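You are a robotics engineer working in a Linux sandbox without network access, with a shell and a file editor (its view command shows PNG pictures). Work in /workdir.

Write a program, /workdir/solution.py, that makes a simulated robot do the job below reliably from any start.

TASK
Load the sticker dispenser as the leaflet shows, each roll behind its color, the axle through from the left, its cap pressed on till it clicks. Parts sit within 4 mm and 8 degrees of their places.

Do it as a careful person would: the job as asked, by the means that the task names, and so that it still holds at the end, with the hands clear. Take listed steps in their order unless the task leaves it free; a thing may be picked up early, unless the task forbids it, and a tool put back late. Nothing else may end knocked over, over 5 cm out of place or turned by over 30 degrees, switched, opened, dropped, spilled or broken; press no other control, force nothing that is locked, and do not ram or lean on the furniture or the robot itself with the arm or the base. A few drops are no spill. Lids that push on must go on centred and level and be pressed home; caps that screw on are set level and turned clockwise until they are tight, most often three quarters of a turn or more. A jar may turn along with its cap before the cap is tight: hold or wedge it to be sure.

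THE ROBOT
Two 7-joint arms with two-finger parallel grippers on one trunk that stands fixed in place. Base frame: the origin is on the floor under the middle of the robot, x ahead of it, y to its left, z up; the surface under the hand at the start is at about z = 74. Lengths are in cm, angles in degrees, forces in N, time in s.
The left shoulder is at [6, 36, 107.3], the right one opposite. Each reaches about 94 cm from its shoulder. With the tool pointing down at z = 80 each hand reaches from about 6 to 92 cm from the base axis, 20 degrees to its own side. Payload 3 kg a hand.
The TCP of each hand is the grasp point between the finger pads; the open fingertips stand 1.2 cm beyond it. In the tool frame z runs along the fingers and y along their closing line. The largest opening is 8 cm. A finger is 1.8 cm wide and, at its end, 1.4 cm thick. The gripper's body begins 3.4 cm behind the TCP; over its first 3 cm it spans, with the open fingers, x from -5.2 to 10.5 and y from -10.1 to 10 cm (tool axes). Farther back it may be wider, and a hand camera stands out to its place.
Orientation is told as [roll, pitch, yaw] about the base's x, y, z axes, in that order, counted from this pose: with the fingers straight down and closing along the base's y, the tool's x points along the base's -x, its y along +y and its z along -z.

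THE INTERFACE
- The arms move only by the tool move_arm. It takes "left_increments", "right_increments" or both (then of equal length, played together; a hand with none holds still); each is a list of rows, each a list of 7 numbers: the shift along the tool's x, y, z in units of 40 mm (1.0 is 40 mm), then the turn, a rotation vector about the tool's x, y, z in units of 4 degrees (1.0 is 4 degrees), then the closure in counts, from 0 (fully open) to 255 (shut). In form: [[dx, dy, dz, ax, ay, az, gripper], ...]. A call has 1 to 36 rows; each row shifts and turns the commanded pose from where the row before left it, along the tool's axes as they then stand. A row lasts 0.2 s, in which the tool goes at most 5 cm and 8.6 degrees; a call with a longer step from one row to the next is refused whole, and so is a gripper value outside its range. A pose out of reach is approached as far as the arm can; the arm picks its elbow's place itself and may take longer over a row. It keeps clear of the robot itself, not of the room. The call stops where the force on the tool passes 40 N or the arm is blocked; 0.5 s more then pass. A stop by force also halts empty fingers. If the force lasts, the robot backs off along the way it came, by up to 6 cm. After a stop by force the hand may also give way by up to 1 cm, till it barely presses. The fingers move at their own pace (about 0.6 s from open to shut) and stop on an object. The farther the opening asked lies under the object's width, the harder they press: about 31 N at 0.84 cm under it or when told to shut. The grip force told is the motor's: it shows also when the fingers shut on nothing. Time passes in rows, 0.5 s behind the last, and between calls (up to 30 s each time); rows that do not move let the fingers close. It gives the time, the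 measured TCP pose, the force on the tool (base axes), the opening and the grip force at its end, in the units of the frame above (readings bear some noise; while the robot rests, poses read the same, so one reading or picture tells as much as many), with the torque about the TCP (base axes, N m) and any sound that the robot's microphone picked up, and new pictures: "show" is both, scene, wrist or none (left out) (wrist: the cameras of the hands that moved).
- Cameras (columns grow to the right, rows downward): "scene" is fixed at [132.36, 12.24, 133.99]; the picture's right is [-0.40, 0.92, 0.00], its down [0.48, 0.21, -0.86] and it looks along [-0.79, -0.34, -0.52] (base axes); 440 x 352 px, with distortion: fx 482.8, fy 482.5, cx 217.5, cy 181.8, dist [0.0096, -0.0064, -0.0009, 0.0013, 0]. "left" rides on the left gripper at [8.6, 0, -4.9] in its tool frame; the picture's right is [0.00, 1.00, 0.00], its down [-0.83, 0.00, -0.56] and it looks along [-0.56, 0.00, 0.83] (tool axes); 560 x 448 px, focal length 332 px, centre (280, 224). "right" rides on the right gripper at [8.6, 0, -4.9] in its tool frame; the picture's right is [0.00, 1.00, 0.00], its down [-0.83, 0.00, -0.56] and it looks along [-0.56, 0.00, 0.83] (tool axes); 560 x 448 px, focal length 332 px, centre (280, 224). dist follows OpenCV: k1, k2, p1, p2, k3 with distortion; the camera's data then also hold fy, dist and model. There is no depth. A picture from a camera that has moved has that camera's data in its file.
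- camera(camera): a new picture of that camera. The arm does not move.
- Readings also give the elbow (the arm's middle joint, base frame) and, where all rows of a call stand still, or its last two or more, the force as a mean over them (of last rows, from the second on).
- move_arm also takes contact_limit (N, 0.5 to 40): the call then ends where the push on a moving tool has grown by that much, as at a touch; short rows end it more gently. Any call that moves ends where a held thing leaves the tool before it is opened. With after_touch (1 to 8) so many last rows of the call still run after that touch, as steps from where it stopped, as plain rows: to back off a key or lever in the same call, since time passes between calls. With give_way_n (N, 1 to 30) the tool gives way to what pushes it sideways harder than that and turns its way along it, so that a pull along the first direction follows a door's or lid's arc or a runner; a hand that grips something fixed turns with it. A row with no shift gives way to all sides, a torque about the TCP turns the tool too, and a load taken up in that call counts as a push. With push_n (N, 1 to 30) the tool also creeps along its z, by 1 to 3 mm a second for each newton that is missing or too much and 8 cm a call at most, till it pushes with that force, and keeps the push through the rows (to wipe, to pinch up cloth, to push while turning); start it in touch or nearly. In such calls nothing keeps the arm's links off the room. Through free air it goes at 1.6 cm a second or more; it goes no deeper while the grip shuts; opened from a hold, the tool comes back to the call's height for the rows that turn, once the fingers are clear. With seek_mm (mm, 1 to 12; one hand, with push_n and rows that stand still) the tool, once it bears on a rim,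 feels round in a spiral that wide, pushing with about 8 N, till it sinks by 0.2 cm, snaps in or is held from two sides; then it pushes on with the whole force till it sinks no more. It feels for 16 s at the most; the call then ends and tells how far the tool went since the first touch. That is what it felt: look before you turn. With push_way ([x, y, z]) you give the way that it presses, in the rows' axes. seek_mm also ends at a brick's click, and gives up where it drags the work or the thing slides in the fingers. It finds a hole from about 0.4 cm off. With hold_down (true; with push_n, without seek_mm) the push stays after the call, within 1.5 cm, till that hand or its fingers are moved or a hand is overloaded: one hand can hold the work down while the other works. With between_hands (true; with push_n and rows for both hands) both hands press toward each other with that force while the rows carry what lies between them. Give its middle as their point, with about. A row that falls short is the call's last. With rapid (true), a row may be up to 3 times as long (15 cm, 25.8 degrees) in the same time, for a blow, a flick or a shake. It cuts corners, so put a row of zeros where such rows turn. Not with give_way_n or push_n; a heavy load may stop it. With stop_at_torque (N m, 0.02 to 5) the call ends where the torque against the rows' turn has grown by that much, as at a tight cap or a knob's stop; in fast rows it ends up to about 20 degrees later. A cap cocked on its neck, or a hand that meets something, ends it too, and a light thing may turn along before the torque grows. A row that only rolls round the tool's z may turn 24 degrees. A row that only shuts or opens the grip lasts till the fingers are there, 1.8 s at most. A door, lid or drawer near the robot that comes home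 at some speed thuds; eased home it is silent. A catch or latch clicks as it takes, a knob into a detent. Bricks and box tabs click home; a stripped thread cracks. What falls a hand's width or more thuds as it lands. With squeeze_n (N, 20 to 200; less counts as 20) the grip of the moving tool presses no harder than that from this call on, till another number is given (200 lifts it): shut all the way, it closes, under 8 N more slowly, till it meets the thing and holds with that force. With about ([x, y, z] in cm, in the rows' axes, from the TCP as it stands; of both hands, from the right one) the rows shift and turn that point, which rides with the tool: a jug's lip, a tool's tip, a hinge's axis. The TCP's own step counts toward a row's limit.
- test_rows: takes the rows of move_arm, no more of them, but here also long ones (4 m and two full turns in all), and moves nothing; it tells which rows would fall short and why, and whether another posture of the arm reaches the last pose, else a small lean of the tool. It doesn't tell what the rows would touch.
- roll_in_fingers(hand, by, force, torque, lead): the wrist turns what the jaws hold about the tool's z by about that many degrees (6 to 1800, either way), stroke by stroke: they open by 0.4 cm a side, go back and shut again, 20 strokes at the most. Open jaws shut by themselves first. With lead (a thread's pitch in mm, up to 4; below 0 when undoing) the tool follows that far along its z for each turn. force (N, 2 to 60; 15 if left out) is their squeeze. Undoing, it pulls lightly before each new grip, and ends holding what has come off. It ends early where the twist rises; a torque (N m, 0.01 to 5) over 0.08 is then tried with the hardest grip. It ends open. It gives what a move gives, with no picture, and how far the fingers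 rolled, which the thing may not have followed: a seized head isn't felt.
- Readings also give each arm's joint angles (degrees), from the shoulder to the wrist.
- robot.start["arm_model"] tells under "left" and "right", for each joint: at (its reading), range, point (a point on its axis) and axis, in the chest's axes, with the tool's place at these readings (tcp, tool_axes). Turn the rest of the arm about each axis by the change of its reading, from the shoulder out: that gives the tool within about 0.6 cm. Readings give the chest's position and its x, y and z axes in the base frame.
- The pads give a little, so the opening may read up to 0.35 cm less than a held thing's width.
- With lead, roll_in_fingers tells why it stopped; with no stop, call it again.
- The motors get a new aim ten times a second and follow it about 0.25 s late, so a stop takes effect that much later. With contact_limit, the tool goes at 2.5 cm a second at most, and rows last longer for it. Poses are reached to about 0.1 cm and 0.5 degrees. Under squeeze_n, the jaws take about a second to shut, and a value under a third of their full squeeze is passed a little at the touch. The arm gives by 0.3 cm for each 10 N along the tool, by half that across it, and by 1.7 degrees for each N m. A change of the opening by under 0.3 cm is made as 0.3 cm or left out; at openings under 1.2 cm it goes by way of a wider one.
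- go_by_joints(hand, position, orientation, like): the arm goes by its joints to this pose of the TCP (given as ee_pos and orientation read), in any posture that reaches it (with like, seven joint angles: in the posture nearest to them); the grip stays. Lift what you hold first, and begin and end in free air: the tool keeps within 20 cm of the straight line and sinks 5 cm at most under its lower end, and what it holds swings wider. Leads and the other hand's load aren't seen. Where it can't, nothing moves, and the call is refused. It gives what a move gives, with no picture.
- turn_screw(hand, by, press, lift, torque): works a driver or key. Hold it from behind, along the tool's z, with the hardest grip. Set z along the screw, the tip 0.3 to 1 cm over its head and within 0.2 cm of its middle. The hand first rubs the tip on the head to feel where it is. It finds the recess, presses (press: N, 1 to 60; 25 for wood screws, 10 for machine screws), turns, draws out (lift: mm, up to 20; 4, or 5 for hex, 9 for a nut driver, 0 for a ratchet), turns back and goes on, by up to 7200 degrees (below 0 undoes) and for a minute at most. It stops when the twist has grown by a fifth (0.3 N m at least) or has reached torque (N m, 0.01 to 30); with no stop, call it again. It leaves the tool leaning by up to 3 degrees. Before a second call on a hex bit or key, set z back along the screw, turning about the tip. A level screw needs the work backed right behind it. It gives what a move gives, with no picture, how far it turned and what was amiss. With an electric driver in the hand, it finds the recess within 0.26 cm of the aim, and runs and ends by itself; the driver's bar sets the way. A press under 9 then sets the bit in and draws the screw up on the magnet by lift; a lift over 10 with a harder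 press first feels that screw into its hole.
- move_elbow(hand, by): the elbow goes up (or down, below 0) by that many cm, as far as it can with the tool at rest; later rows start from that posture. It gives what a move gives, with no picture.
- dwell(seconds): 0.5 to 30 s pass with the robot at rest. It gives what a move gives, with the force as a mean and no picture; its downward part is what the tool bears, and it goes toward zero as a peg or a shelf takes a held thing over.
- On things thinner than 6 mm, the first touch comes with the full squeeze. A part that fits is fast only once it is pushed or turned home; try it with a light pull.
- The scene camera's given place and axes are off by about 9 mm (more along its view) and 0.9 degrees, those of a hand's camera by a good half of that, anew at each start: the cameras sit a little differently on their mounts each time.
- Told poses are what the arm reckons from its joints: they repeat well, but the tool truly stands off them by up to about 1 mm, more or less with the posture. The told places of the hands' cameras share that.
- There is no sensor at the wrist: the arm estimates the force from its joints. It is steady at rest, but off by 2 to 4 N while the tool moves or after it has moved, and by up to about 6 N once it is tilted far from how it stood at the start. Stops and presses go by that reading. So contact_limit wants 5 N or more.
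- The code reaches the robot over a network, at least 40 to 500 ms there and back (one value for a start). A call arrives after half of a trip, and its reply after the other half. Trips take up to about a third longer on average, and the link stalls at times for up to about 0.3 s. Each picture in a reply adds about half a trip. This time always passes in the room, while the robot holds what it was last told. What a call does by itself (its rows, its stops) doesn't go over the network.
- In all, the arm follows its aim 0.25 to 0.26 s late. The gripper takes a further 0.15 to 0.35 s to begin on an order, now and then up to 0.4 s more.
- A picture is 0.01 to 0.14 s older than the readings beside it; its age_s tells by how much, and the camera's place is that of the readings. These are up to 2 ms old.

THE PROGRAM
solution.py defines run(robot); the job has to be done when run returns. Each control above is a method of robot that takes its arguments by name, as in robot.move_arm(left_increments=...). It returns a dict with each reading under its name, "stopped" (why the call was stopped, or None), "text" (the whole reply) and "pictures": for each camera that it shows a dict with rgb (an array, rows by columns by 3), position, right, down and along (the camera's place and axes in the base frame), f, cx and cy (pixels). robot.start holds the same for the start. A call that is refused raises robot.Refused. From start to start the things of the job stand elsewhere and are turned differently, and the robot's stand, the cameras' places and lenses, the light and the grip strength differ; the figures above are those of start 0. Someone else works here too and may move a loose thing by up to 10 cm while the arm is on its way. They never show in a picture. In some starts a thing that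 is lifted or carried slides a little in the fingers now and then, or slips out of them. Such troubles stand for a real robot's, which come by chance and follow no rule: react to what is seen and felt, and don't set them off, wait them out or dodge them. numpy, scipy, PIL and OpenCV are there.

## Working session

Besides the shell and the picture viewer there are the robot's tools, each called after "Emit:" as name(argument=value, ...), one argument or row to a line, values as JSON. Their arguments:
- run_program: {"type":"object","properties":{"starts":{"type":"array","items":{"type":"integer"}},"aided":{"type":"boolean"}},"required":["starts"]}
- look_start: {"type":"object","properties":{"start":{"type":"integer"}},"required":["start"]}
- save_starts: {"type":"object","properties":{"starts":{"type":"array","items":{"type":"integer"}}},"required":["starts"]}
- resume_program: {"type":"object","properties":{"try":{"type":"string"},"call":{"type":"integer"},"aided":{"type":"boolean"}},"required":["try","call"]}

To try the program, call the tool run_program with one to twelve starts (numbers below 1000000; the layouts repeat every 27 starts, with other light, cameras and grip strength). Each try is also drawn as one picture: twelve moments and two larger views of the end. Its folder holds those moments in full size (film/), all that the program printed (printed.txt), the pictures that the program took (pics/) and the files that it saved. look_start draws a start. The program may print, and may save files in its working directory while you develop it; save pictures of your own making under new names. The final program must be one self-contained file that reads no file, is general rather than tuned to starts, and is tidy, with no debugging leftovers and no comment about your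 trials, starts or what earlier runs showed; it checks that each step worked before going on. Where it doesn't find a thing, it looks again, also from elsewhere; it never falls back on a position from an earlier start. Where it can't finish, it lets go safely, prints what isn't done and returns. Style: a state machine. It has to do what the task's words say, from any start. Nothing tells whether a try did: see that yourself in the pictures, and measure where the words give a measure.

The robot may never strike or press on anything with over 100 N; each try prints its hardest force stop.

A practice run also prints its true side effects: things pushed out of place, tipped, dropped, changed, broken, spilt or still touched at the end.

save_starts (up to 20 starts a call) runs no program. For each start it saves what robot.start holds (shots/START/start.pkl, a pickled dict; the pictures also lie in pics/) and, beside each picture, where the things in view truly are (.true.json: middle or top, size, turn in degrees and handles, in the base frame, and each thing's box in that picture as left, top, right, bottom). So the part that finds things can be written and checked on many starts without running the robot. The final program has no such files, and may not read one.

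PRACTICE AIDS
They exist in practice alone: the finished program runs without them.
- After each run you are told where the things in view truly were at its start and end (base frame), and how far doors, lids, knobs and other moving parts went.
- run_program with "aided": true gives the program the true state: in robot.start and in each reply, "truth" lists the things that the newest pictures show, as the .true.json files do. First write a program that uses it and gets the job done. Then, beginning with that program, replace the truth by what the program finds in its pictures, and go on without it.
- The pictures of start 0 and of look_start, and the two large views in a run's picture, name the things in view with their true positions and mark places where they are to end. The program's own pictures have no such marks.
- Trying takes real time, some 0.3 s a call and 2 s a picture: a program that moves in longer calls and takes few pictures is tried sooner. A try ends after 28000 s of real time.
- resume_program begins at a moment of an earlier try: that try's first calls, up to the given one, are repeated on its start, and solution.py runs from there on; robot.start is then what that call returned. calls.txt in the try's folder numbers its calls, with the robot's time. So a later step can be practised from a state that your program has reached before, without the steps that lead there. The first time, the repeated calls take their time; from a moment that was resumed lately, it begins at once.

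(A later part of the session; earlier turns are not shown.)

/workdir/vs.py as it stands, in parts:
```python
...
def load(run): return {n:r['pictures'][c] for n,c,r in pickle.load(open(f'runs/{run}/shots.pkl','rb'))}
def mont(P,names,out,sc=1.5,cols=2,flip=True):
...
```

```bash
cd /workdir; ls; ls src runs; cat src/a_geom.py; cat src/xl2.py; cat src/e11.py
```

```text
ba.py
cal0.pkl
f2.py
f3.py
fitdim.py
frame0.pkl
frame1.pkl
hand.py
kin.py
lay.py
mn.py
pics
rect.py
runs
shots
solution.py
src
start0
t1.py
tr.py
v
vs.py
runs:
003_start0
004_start0
005_start0
006_start0
007_start0
008_start0
009_start0
010_start0
011_start0
012_start0
013_start100
013_start101
013_start102
013_start103
013_start104
013_start105
013_start106
013_start107
013_start108
013_start109
013_start110
013_start111

src:
a_geom.py
e1.py
e10.py
e11.py
e2.py
e3.py
e4.py
e5.py
e6.py
e7.py
e8.py
e9.py
k0.py
m0.py
xl2.py
xlib.py
import itertools

import cv2
import numpy as np
from scipy import ndimage
from scipy.spatial.transform import Rotation

# Lengths are in cm, angles in degrees. A pose is a 4 x 4 matrix; most helpers take stacks of them.

X, Y, Z = AXES = np.eye(3)


def unit(v):
    return v / (np.linalg.norm(v, axis=-1, keepdims=True) + 1e-12)


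def shift(x=0.0, y=0.0, z=0.0):
    offset = np.stack(np.broadcast_arrays(x, y, z), -1)
    pose = np.tile(np.eye(4), offset.shape[:-1] + (1, 1))
    pose[..., :3, 3] = offset
    return pose


def turn(axis, angle):
    angle = np.radians(np.asarray(angle, float))[..., None, None]
    cross = np.zeros((4, 4))
    cross[:3, :3] = np.cross(AXES, axis)
    return np.eye(4) + np.sin(angle) * cross + (1 - np.cos(angle)) * (cross @ cross)


def twist(offset, rotvec):
    pose = shift(*offset)
    pose[:3, :3] = Rotation.from_rotvec(rotvec).as_matrix()
    return pose


def inverse(pose):
    return np.linalg.inv(pose)


def carry(pose, points):
    return points @ np.swapaxes(pose[..., :3, :3], -1, -2) + pose[..., None, :3, 3]


def where(pose):
    return pose[..., :3, 3]


def rotvec(pose):
    return Rotation.from_matrix(pose[..., :3, :3]).as_rotvec()


def heading(pose):
    return np.degrees(np.arctan2(pose[..., 1, 0], pose[..., 0, 0]))


def apart(a, b):
    """Distance and angle between two poses."""
    return np.linalg.norm(where(a) - where(b)), np.degrees(np.linalg.norm(rotvec(inverse(a) @ b)))


def between(a, b, count):
    """Poses along the straight way from a (left out) to b."""
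    spin = rotvec(inverse(a) @ b)
    return np.array([shift(*(where(b) - where(a)) * t) @ a @ twist(0 * X, spin * t)
                     for t in np.arange(1, count + 1) / count])


FINGERS_DOWN = turn(Y, 180)


class Kinematics:
    """One arm's joints, from the model that the robot gives."""

    def __init__(self, start, side):
        model = start["arm_model"][side]
        self.chest = shift(*start["chest position"])
        self.chest[:3, :3] = np.transpose(start["chest axes"])
        self.axes = unit(np.array(model["axis"]))
        self.points = np.array(model["point"])
        self.at = np.array(model["at"])
        self.low, self.high = np.transpose(model["range"])
        self.tool = shift(*model["tcp"])
        self.tool[:3, :3] = Rotation.from_matrix(np.transpose(model["tool_axes"])).as_matrix()
        self.shoulder = carry(self.chest, self.points[:1])[0]

    def forward(self, joints):
        """The tool's pose, and a point on and the direction of each joint's axis."""
        link, points, axes = np.tile(self.chest, joints.shape[:-1] + (1, 1)), [], []
        for j, (axis, point) in enumerate(zip(self.axes, self.points)):
            points.append(link[..., :3, :3] @ point + where(link))
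            axes.append(link[..., :3, :3] @ axis)
            step = turn(axis, joints[..., j] - self.at[j])
            step[..., :3, 3] = point - step[..., :3, :3] @ point
            link = link @ step
        return link @ self.tool, np.stack(points, -2), np.stack(axes, -2)

    def step(self, joints, goal, free=np.ones(7)):
        """The least change of the free joints that brings the tool toward goal, and the miss before it."""
        tool, points, axes = self.forward(joints)
        swing = 0.5 * np.cross(tool[..., :3, :3], goal[..., :3, :3], axis=-2).sum(-1)
        miss = np.concatenate([(where(goal) - where(tool)) / 30, swing], -1)
        slope = np.concatenate([np.cross(axes, where(tool)[..., None, :] - points) / 30, axes], -1) * free[:, None]
        normal = np.swapaxes(slope, -1, -2) @ slope + 1e-4 * np.eye(6)
        change = np.degrees(slope @ np.linalg.solve(normal, miss[..., None]))[..., 0]
        change /= np.maximum(1, abs(change).max(-1, keepdims=True) / 25)
        return joints + change, 30 * np.linalg.norm(miss, axis=-1)

    def solve(self, goals):
        """Joints that reach the goals with the elbow straight above the arm; NaN where there are none."""
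        reach = where(goals) - 20 * goals[..., :3, 2] - self.shoulder
        stretch = np.clip((np.linalg.norm(reach, axis=-1) - 40) / 40, 0, 1)
        joints = np.array([0, 0, 0, 140, 0, 45, -45]) + stretch[..., None] * [0, 50, 0, -70, 0, 10, 0]
        joints[..., 0] = np.degrees(np.arctan2(reach[..., 1], reach[..., 0])) * np.sign(self.axes[0, 2])
        tool, _, axes = self.forward(joints)
        local = inverse(tool) @ goals
        roll = np.degrees(np.arctan2(local[..., 1, 0] - local[..., 0, 1], local[..., 0, 0] + local[..., 1, 1]))
        joints[..., 6] += roll * np.sign((axes[..., 6, :] * tool[..., :3, 2]).sum(-1))
        for _ in range(12):
            joints, miss = self.step(joints, goals, np.arange(7) != 2)
        middle = (self.low[6] + self.high[6]) / 2
        joints[..., 6] = (joints[..., 6] - middle + 180) % 360 - 180 + middle
        return np.where(miss[..., None] < 0.05, joints, np.nan)

    def follow(self, joints, poses):
        """The joints through which the arm passes when its tool is led through poses."""
        path = []
        for goal in poses:
            for _ in range(4):
                joints, miss = self.step(joints, goal)
            path.append(np.where(miss[..., None] < 0.1, joints, np.nan))
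import pickle
np.set_printoptions(suppress=True,precision=2,linewidth=220)
def D(p,yaw,tilt=0,roll=0): return shift(*p)@turn(Z,yaw)@turn(X,roll)@turn(Y,tilt)@FINGERS_DOWN
class Rig:
    def __init__(s,robot,model):
        s.r=robot;s.last=robot.dwell(seconds=.5);s.K={h:Kinematics(model,h) for h in ('left','right')};s.shots=[]
        s.g={h:255 if s.last[h+'_grip_force']>10 else int(round(255*(1-min(8,s.last[h+'_finger_gap'])/8))) for h in s.K};s.cmd={h:s.pose(h) for h in s.K}
    def pose(s,h):
        T=shift(*s.last[h+'_ee_pos']);T[:3,:3]=Rotation.from_euler('xyz',s.last[h+'_orientation'],degrees=True).as_matrix()@FINGERS_DOWN[:3,:3];return T
    def say(s,tag,h,T):
        l=s.last;P=s.pose(h)
        print(tag,h[0],l['time_s'],where(P),'e',where(P)-where(T),'%.1f'%apart(P,T)[1],'F',l[h+'_wrist_force'],'M',l[h+'_moment'],'gap',l[h+'_finger_gap'],l[h+'_grip_force'],'J',[round(v) for v in l[h+'_joint angles']],(l['stopped'] or '')[:90],{k:v for k,v in l.items() if 'sound' in k or 'hear' in k})
    def jump(s,h,T):
        q=s.K[h].solve(T)
        s.last=s.r.go_by_joints(hand=h,position=where(T).tolist(),orientation=Rotation.from_matrix((T@FINGERS_DOWN)[:3,:3]).as_euler('xyz',degrees=True).tolist(),like=q.tolist())
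        s.cmd[h]=T;s.say('jump',h,T);print('   dq',np.array(s.last[h+'_joint angles'])-q)
    def rows(s,h,T,step):
        d,a=apart(s.cmd[h],T);n=max(1,int(np.ceil(max(d/step,a/7))));P=[s.cmd[h],*between(s.cmd[h],T,n)]
        return [[*(where(inverse(a)@b)/4).tolist(),*(np.degrees(rotvec(inverse(a)@b))/4).tolist(),s.g[h]] for a,b in zip(P,P[1:])]
    def go(s,h,T,step=2,**k):
        s.last=s.r.move_arm(**{h+'_increments':s.rows(h,T,step)},**k)
        s.cmd[h]=s.pose(h) if s.last['stopped'] else T;s.say('go',h,T)
    def grip(s,h,gap,**k):
        s.g[h]=int(round(255*(1-gap/8)));s.last=s.r.move_arm(**{h+'_increments':[[0,0,0,0,0,0,s.g[h]]]},**k);s.say('grip',h,s.cmd[h])
    def snap(s,c,name,what=None):
        r=s.r.camera(camera=c);s.shots.append((name,c,{**s.last,**r}));pickle.dump(s.shots,open('shots.pkl','wb'))
        if what is not None: print('   ',[(t['name'][:14],t['centre'],t['yaw'],t['tilt']) for t in r['truth'] if what in t['name']])
        return r
def up(z): return shift(0,0,z)
CAM=shift(8.6,0,-4.9)@turn(Y,-34.26)
def look(eye,target,yaw):
    d=np.r_[target,74]-np.array(eye,float);d=turn(Z,-yaw)[:3,:3]@d
    T=shift(*eye)@turn(Z,yaw)@turn(X,np.degrees(np.arctan2(d[1],-d[2])))@turn(Y,-np.degrees(np.arctan2(d[0],np.hypot(d[1],d[2]))))@FINGERS_DOWN
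    return T@inverse(CAM)
VIEWS={'right':[((44,-20,117),(47,-19),0),((60,-17,116),(76,-17),0),((58,-22,114),(60,2),80)],
       'left':[((44,6,117),(48,2),-10),((58,12,116),(75,6),-20),((52,4,115),(58,-26),-75)]}
def run(robot):
    x=Rig(robot,robot.start)
    for c in ('left','right','scene'): x.shots.append(('s'+c,c,robot.start))
    park=lambda h:x.jump(h,D((42,30 if h=='left' else -28,130),0))
    for h in ('left','right'): x.go(h,up(max(1,108-x.pose(h)[2,3]))@x.pose(h))
    park('left')
    for h in ('right','left'):
        for i,v in enumerate(VIEWS[h]):
            x.jump(h,look(*v));x.snap(h,f'{h}{i}')
        park(h)
    x.snap('scene','scene')
```

```bash
cd /workdir; cat src/k0.py; cat src/fitdim.py 2>/dev/null || cat fitdim.py; cat vs.py tr.py 2>/dev/null || cat src/vs.py src/tr.py
```

```text
import numpy as np, cv2
from scipy.spatial.transform import Rotation as Rot
from scipy import ndimage
EYE=np.eye(3)
def unit(v): return v/np.linalg.norm(v,axis=-1,keepdims=True)
class Shape:
    def __init__(s,step=.4):
        s.step=step; s.P=[];s.T=[];s.boxes=[];s.cyls=[];s.sil=[]
    def line(s,a,b,n=None):
        a=np.array(a,float);b=np.array(b,float);L=np.linalg.norm(b-a)
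        n=n or max(1,int(round(L/s.step-.3)))
        t=(np.arange(n)+1)/(n+1)
        s.P.append(a+t[:,None]*(b-a));s.T.append(np.tile((b-a)/L,(n,1)))
    def loop(s,pts):
        for i in range(len(pts)): s.line(pts[i-1],pts[i])
    def rect(s,x0,x1,y0,y1,z): s.loop([(x0,y0,z),(x1,y0,z),(x1,y1,z),(x0,y1,z)])
    def box(s,x0,x1,y0,y1,z0,z1,foot=True,edges=True,bore=None):
        x0,x1=sorted((x0,x1));y0,y1=sorted((y0,y1))
        s.boxes.append((np.array([x0,y0,z0]),np.array([x1,y1,z1]),bore))
        if not edges: return
        s.rect(x0,x1,y0,y1,z1)
        if foot: s.rect(x0,x1,y0,y1,z0)
        for x in (x0,x1):
            for y in (y0,y1): s.line((x,y,z0),(x,y,z1))
    def circle(s,c,ax,r,n=16):
        a=(np.arange(n)+.5)*2*np.pi/n;u=EYE[(ax+1)%3];v=EYE[(ax+2)%3]
        s.P.append(np.array(c)+r*(np.cos(a)[:,None]*u+np.sin(a)[:,None]*v));s.T.append(np.cos(a)[:,None]*v-np.sin(a)[:,None]*u)
    def cyl(s,c,ax,r,a0,a1,rims=(1,1),n=16,ns=4):
        c=np.array(c,float);c[ax]=0
        s.cyls.append((c,ax,r,a0,a1,ns))
        for a,k in zip((a0,a1),rims):
            if k: s.circle(c+EYE[ax]*a,ax,r,n)
    def samples(s,eye):
        P=list(s.P);T=list(s.T)
        for c,ax,r,a0,a1,ns in s.cyls:
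            w=eye-c;w[ax]=0;d=np.linalg.norm(w);w/=d
            k=min(r/d,1);side=np.cross(EYE[ax],w)
            t=a0+(a1-a0)*(np.arange(ns)+1)/(ns+1)
            for sg in (-1,1):
                P.append(c+r*(k*w+sg*np.sqrt(1-k*k)*side)+t[:,None]*EYE[ax]);T.append(np.tile(EYE[ax],(ns,1)))
        return np.vstack(P),np.vstack(T)
    def hides(s,P,eye,m=.015):
        D=eye-P;D=np.where(abs(D)<1e-9,1e-9,D);hid=np.zeros(len(P),bool)
        for lo,hi,bore in s.boxes:
            a=(lo+m-P)/D;b=(hi-m-P)/D
            t0=np.maximum(np.minimum(a,b).max(1),0);t1=np.minimum(np.maximum(a,b).min(1),1)
            h=t1>t0
            if bore is not None:
                ins=lambda t:np.hypot((P+t[:,None]*D)[:,1]-bore[0],(P+t[:,None]*D)[:,2]-bore[1])<bore[2]+m
                h&=~(ins(t0)&ins(t1))
            hid|=h
        for c,ax,r,a0,a1,_ in s.cyls:
            o=[i for i in range(3) if i!=ax];p=(P-c)[:,o];d=D[:,o]
            A=(d*d).sum(1);B=(p*d).sum(1);disc=B*B-A*((p*p).sum(1)-(r-m)**2);q=np.sqrt(np.maximum(disc,0))
            a=(a0+m-P[:,ax])/D[:,ax];b=(a1-m-P[:,ax])/D[:,ax]
            t0=np.maximum(np.maximum((-B-q)/A,np.minimum(a,b)),0);t1=np.minimum(np.minimum((-B+q)/A,np.maximum(a,b)),1)
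            hid|=(disc>0)&(t1>t0)
        return hid
def prep(rgb):
    im=(rgb.astype(np.float32)/255)
    im=np.sqrt(im+.01)
    Y=im@np.float32([.3,.55,.15])
    return cv2.GaussianBlur(np.dstack([Y,(im[...,0]-im[...,1])*.7,(Y-im[...,2])*.7]),(0,0),.6)
def search(im,uv,nrm,rng):
    t=np.arange(-rng-1,rng+1.01,.5);tg=nrm[:,::-1]*[1,-1]
    prof=0
    for k in (-1.5,-.5,.5,1.5):
        q=(uv[:,None]+t[None,:,None]*nrm[:,None]+k*tg[:,None]).astype(np.float32)
        prof=prof+cv2.remap(im,q[...,0],q[...,1],cv2.INTER_CUBIC,borderMode=cv2.BORDER_REPLICATE)/4
    g=np.linalg.norm(prof[:,2:]-prof[:,:-2],axis=2);t=t[1:-1]
    a,b,c=g[:,:-2],g[:,1:-1],g[:,2:];t=t[1:-1]
    pk=(b>a)&(b>=c)&(b>.008)
    sc=pk*np.sqrt(np.minimum(b,.1))*np.exp(-.5*(t/(.6*rng))**2)
    i=sc.argmax(1);r=np.arange(len(i));a,b,c=a[r,i],b[r,i],c[r,i]
    off=t[i]+.25*(a-c)/np.minimum(a-2*b+c,-1e-9)
    ok=sc[r,i]>0
    return np.where(ok,off,0),np.where(ok,b,0)
from rect import *
from k0 import *
from scipy.optimize import least_squares
for v in V.values(): v['im']=prep(v['rgb'])
def fingermask(uv): return (uv[:,1]>325)&((uv[:,0]<165)|(uv[:,0]>395))
def fit(build,p0,fixed,o,R,names,freecam=False,rngs=(5,4,3,2,2,1.5,1.5),out='v/a.png',show=(),sc=3,posefree=(0,1,2,5),F=332.4,freef=False):
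    keys=[k for k in p0 if k not in fixed];p=dict(p0);o=np.array(o,float)
    cams={n:[V[n]['R'].copy(),V[n]['p'].copy()] for n in names}
    def pr(cam,P,F):
        q=(P-cam[1])@cam[0];return q[:,:2]/q[:,2:]*F+[279.5,223.5]
    for it,rng in enumerate(rngs):
        Js=[];rs=[];ws=[];nk=len(keys);N=nk+7+6*len(names);dbg={}
        sh=build(p);shd=[build({**p,k:p[k]+1e-5}) for k in keys]
        for vi,n in enumerate(names):
            cam=cams[n];eye=(cam[1]-o)@R
            P,T=sh.samples(eye);W=P@R.T+o;uv=pr(cam,W,F);t=pr(cam,W+.01*T@R.T,F)-uv
            ok=~sh.hides(P,eye)&(uv>6).all(1)&(uv<[553,441]).all(1)&~fingermask(uv)&(((W-cam[1])@cam[0])[:,2]>3)
            nr=unit(t[:,::-1]*[1,-1])[ok];uv=uv[ok];W=W[ok]
            if ok.sum()<5: continue
            off,g=search(V[n]['im'],uv,nr,rng);dbg[n]=(uv,nr,off,g)
            J=np.zeros((len(uv),N));d=lambda W2,c=cam,F2=F:((pr(c,W2,F2)-uv)*nr).sum(1)/1e-5
            for j,s2 in enumerate(shd):
                P2=s2.samples(eye)[0]
                if len(P2)==len(P): J[:,j]=d(P2[ok]@R.T+o)
            for j in range(3):
                J[:,nk+j]=d(W+1e-5*EYE[j]);J[:,nk+3+j]=d(W+1e-5*np.cross(EYE[j],W-o))
                J[:,nk+7+6*vi+j]=-J[:,nk+j];J[:,nk+10+6*vi+j]=d(W-1e-5*np.cross(EYE[j],W-cam[1]))
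            J[:,nk+6]=d(W,cam,F+1e-5)
            Js.append(J);rs.append(off);ws.append(np.minimum(g/.04,1))
        J=np.vstack(Js);r=np.hstack(rs);w0=np.hstack(ws)
        sig=np.r_[np.full(nk,.02 if it>1 else .002),[1 if j in posefree else 1e-6 for j in range(6)],1 if freef else 1e-6,np.tile([.02]*3+[.001]*3 if freecam else [.003]*3+[.0001]*3,len(names))]
        x=np.zeros(N)
        for k in range(6):
            e=r-J@x;w=w0/(1+(e/(rng*.3))**2)
            H=J.T@(J*w[:,None])+np.diag(1/sig**2)*.1;x=np.linalg.solve(H,J.T@(w*r))
        for j,k in enumerate(keys): p[k]+=x[j]
        o=o+x[nk:nk+3];R=Rot.from_rotvec(x[nk+3:nk+6]).as_matrix()@R;F+=x[nk+6]
        for vi,n in enumerate(names):
            y=x[nk+7+6*vi:][:6];cams[n][1]=cams[n][1]+y[:3];cams[n][0]=Rot.from_rotvec(y[3:]).as_matrix()@cams[n][0]
    print('res',np.median(abs(e[w0>0])),'o',o.round(2),Rot.from_matrix(R).as_euler('xyz',degrees=True).round(2),'F',F)
    print({k:round(float(v),3) for k,v in p.items()})
    ims=[]
    for n in show:
        uv,nr,off,g=dbg[n];lo=np.maximum(uv.min(0)-12,0).astype(int);hi=(uv.max(0)+12).astype(int)
        im=cv2.resize((255*(V[n]['rgb'][lo[1]:hi[1],lo[0]:hi[0],::-1]/255.)**.6).astype(np.uint8),None,fx=sc,fy=sc,interpolation=cv2.INTER_CUBIC)
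        for q,of,gg in zip(uv,off,g):
            cv2.circle(im,tuple(np.round(((q-lo+.5)*sc-.5)*16).astype(int).tolist()),20,(0,255,0) if gg>0 and abs(of)<.6 else (0,0,255),-1,cv2.LINE_AA,4)
        ims.append(im[::-1,::-1].copy())
    if ims: grid(ims,2,out)
    return p,o,R,cams
def frame(p):
    s=Shape();g=p
    s.box(-g['L'],g['L'],-g['W'],g['W'],0,g['h'],foot=False)
    for sg in (-1,1):
        s.box(sg*g['wi'],sg*g['wo'],g['y']-g['ww'],g['y']+g['ww'],g['h'],g['H'],bore=(g['hy'],g['hz'],g['hr']))
        s.circle((sg*g['wi'],g['hy'],g['hz']),0,g['hr']);s.circle((sg*g['wo'],g['hy'],g['hz']),0,g['hr2'])
        s.box(sg*g['sx']-g['so'],sg*g['sx']+g['so'],g['sy']-g['sl'],g['sy']+g['sl'],g['h'],g['sz'],foot=False)
        s.rect(sg*g['sx']-g['si'],sg*g['sx']+g['si'],g['sy']-g['sli'],g['sy']+g['sli'],g['sz'])
        s.cyl((sg*g['px'],g['py'],0),2,g['pr'],g['h'],g['pz'],ns=2)
        s.cyl((sg*g['px'],g['py'],0),2,g['qr'],g['pz'],g['qz']-.3,rims=(0,0),ns=3)
        s.circle((sg*g['px'],g['py'],g['qz']),2,g['tr'],8)
        s.line((-5.2,g['y']+sg*g['vw'],g['vz']),(-2.9,g['y']+sg*g['vw'],g['vz']));s.line((-1.3,g['y']+sg*g['vw'],g['vz']),(1.3,g['y']+sg*g['vw'],g['vz']));s.line((2.9,g['y']+sg*g['vw'],g['vz']),(5.2,g['y']+sg*g['vw'],g['vz']))
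        s.box(-5.6,5.6,g['y']+sg*2.2,g['y']+sg*2.4,1,2.3,edges=False)
    for k in (-1,0,1):
        for sg in (-1,1):
            s.line((k*g['lx']-1.6,g['ly']+sg*g['lh'],g['h']),(k*g['lx']+1.6,g['ly']+sg*g['lh'],g['h']))
            s.line((k*g['lx']+sg*g['lw'],g['ly']-.5,g['h']),(k*g['lx']+sg*g['lw'],g['ly']+.5,g['h']),3)
    return s
if __name__=='__main__':
    p0=dict(L=7.5,W=5.5,h=1.,wi=5.65,wo=6.15,y=1.3,ww=3.5,H=6.,hy=1.3,hz=4.5,hr=.6,hr2=.65,sx=2.05,so=.5,sy=1.3,sl=3.8,sz=2.5,si=.3,sli=3.6,px=5.8,py=-3.4,pr=.6,pz=2.5,qr=.27,qz=4.4,tr=.2,vw=2.4,vz=2.4,lx=4.05,ly=-4.7,lh=.6,lw=1.68)
    names=[f'f{i}' for i in range(13)]+['frameF','frameT','frameR']
    p,o,R,cams=fit(frame,p0,['L','H'],[57,-26.4,74.1],RZ(179.4),names,freecam=True,rngs=(6,5,4,3,3,2,2,2,1.5,1.5,1.5),show=['f0','f4','f7','f10'],freef=True)
    pickle.dump((p,o,R,cams),open('frame0.pkl','wb'))
    for n in names: print(n,((cams[n][1]-V[n]['pc'])@V[n]['Rc']).round(2),np.degrees(Rot.from_matrix(V[n]['Rc'].T@cams[n][0]).as_rotvec()).round(2))
import pickle,sys,cv2,numpy as np
def load(run): return {n:r['pictures'][c] for n,c,r in pickle.load(open(f'runs/{run}/shots.pkl','rb'))}
def mont(P,names,out,sc=1.5,cols=2,flip=True):
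    ims=[]
    for n in names:
        im=P[n]['rgb'][:,:,::-1]
        if flip: im=im[::-1,::-1]
        im=cv2.resize(im,None,fx=sc,fy=sc,interpolation=cv2.INTER_CUBIC)
        cv2.putText(im,n,(5,20),0,.7,(0,0,255),2); ims.append(im)
    while len(ims)%cols: ims.append(ims[0]*0)
    cv2.imwrite(out,np.vstack([np.hstack(ims[i:i+cols]) for i in range(0,len(ims),cols)]))
import json,pickle
def truth(i):
    T={}
    for c in ['scene','right','left']:
        for t in json.load(open(f'shots/{i}/pics/000_{c}.true.json'))['things']:
            k=(t['name'],tuple(t['centre']))
            T[k]=t
    return list(T.values())
if __name__=='__main__':
  for i in range(30):
    d=pickle.load(open(f'shots/{i}/start.pkl','rb'))
    T=sorted(truth(i),key=lambda t:t['name'])
    print(i,' '.join(f"{t['name'].replace('dispenser ','').replace(' sticker roll','').replace('spacer ','').replace('axle cap','cap').replace('guide ','')[:5]}({t['centre'][0]:.0f},{t['centre'][1]:.0f}|{t['yaw']:.0f})" for t in T if 'yellow' not in t['name'] and 'green' not in t['name']), 'z',T[0]['foot_top_z'][0], 'L',[round(v) for v in d['left_ee_pos']],'R',[round(v) for v in d['right_ee_pos']])
```

```bash
cd /workdir; sed -i 's/^def run(robot):/def run(robot):\n    Rig.say=lambda *a:None/' src/e11.py; sed -i "s/;print('   dq',np.array(s.last\[h+'_joint angles'\])-q)//" src/xl2.py; cat src/a_geom.py src/xl2.py src/e11.py > solution.py; python -c "
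from vs import *
P=load('013_start100')
P['sscene']['rgb']=cv2.resize(P['sscene']['rgb'],(560,448))[::-1,::-1];P['scene']['rgb']=cv2.resize(P['scene']['rgb'],(560,448))[::-1,::-1]
mont(P,['sleft','sright','scene','right0','right1','right2','left0','left1','left2'],'v/a.png',1,3)
S=pickle.load(open('runs/013_start100/shots.pkl','rb'))
r=S[4][2]
print(r.keys())
for t in r['truth']: print(t)
print({k:v for k,v in r['pictures']['right'].items() if k!='rgb'})
print({k:v for k,v in S[2][2]['pictures']['scene'].items() if k!='rgb'})
"
```

```text
dict_keys(['stopped', 'text', 'time_s', 'left_ee_pos', 'left_orientation', 'left_wrist_force', 'left_moment', 'left_finger_gap', 'left_grip_force', 'left_joint angles', 'left_elbow', 'right_ee_pos', 'right_orientation', 'right_wrist_force', 'right_moment', 'right_finger_gap', 'right_grip_force', 'right_joint angles', 'right_elbow', 'chest position', 'chest axes', 'truth', 'pictures', 'taken'])
{'name': 'dispenser frame', 'centre': [67.0, -19.6, 77.0], 'size': [15.0, 11.0, 6.0], 'yaw': -7.0, 'tilt': 0, 'foot_top_z': [74.0, 80.0]}
{'name': 'green sticker roll', 'centre': [27.7, -15.2, 77.7], 'size': [5.7, 5.7, 2.5], 'yaw': -37.0, 'tilt': 90, 'foot_top_z': [74.9, 80.6]}
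{'name': 'yellow sticker roll', 'centre': [39.6, -15.6, 77.7], 'size': [5.7, 5.7, 2.5], 'yaw': -37.0, 'tilt': 90, 'foot_top_z': [74.9, 80.6]}
{'name': 'red sticker roll', 'centre': [33.6, -15.4, 77.7], 'size': [5.7, 5.7, 2.5], 'yaw': -36.0, 'tilt': 90, 'foot_top_z': [74.9, 80.6]}
{'name': 'spacer plate', 'centre': [73.1, -8.7, 78.3], 'size': [0.4, 7.0, 7.4], 'yaw': 178.0, 'tilt': 0, 'foot_top_z': [74.6, 82.0]}
{'name': 'spacer plate', 'centre': [68.6, -8.6, 78.3], 'size': [0.4, 7.0, 7.4], 'yaw': 178.0, 'tilt': 0, 'foot_top_z': [74.6, 82.0]}
{'name': 'dispenser axle', 'centre': [55.9, -7.5, 76.3], 'size': [2.2, 2.2, 15.3], 'yaw': -92.0, 'tilt': 90, 'foot_top_z': [75.0, 77.6]}
{'name': 'guide bar', 'centre': [57.2, 5.5, 74.7], 'size': [13.2, 1.4, 1.4], 'yaw': 16.0, 'tilt': 0, 'foot_top_z': [74.0, 75.4]}
{'name': 'axle cap', 'centre': [50.6, -21.4, 75.0], 'size': [2.2, 2.2, 2.0], 'yaw': 166.0, 'tilt': 0, 'foot_top_z': [74.0, 76.0]}
{'name': 'leaflet', 'centre': [60.1, -37.6, 87.3], 'size': [42.0, 19.3, 26.5], 'yaw': 175.0, 'tilt': 0, 'foot_top_z': [74.0, 100.5]}
{'name': 'blueberry lip balm', 'centre': [98.5, -19.8, 80.6], 'size': [9.0, 12.5, 3.3], 'yaw': 178.0, 'tilt': 96, 'foot_top_z': [74.3, 87.0]}
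{'name': 'apricot lip balm', 'centre': [98.7, -13.9, 80.6], 'size': [9.0, 12.5, 3.3], 'yaw': 178.0, 'tilt': 96, 'foot_top_z': [74.3, 87.0]}
{'name': 'blueberry lip balm', 'centre': [98.3, -25.8, 80.6], 'size': [9.0, 12.5, 3.3], 'yaw': 178.0, 'tilt': 96, 'foot_top_z': [74.3, 87.0]}
{'name': 'apricot lip balm', 'centre': [98.9, -7.9, 80.6], 'size': [9.0, 12.5, 3.3], 'yaw': 178.0, 'tilt': 96, 'foot_top_z': [74.3, 87.0]}
{'position': array([ 59.91, -16.95, 115.94]), 'right': array([-0.0022,  1.    , -0.0038]), 'down': array([0.9351, 0.0034, 0.3542]), 'along': array([ 0.3542, -0.0027, -0.9351]), 'f': 332.4, 'cx': 280.0, 'cy': 224.0, 'age_s': 0.034}
{'position': array([142.58,  36.01, 149.75]), 'right': array([-0.4767,  0.879 ,  0.    ]), 'down': array([ 0.4526,  0.2455, -0.8573]), 'along': array([-0.7536, -0.4087, -0.5149]), 'f': 482.8, 'cx': 217.5, 'cy': 181.8, 'fy': 482.5, 'dist': array([ 0.0096, -0.0064, -0.0009,  0.0013,  0.    ]), 'model': 'radial', 'age_s': 0.036}
```

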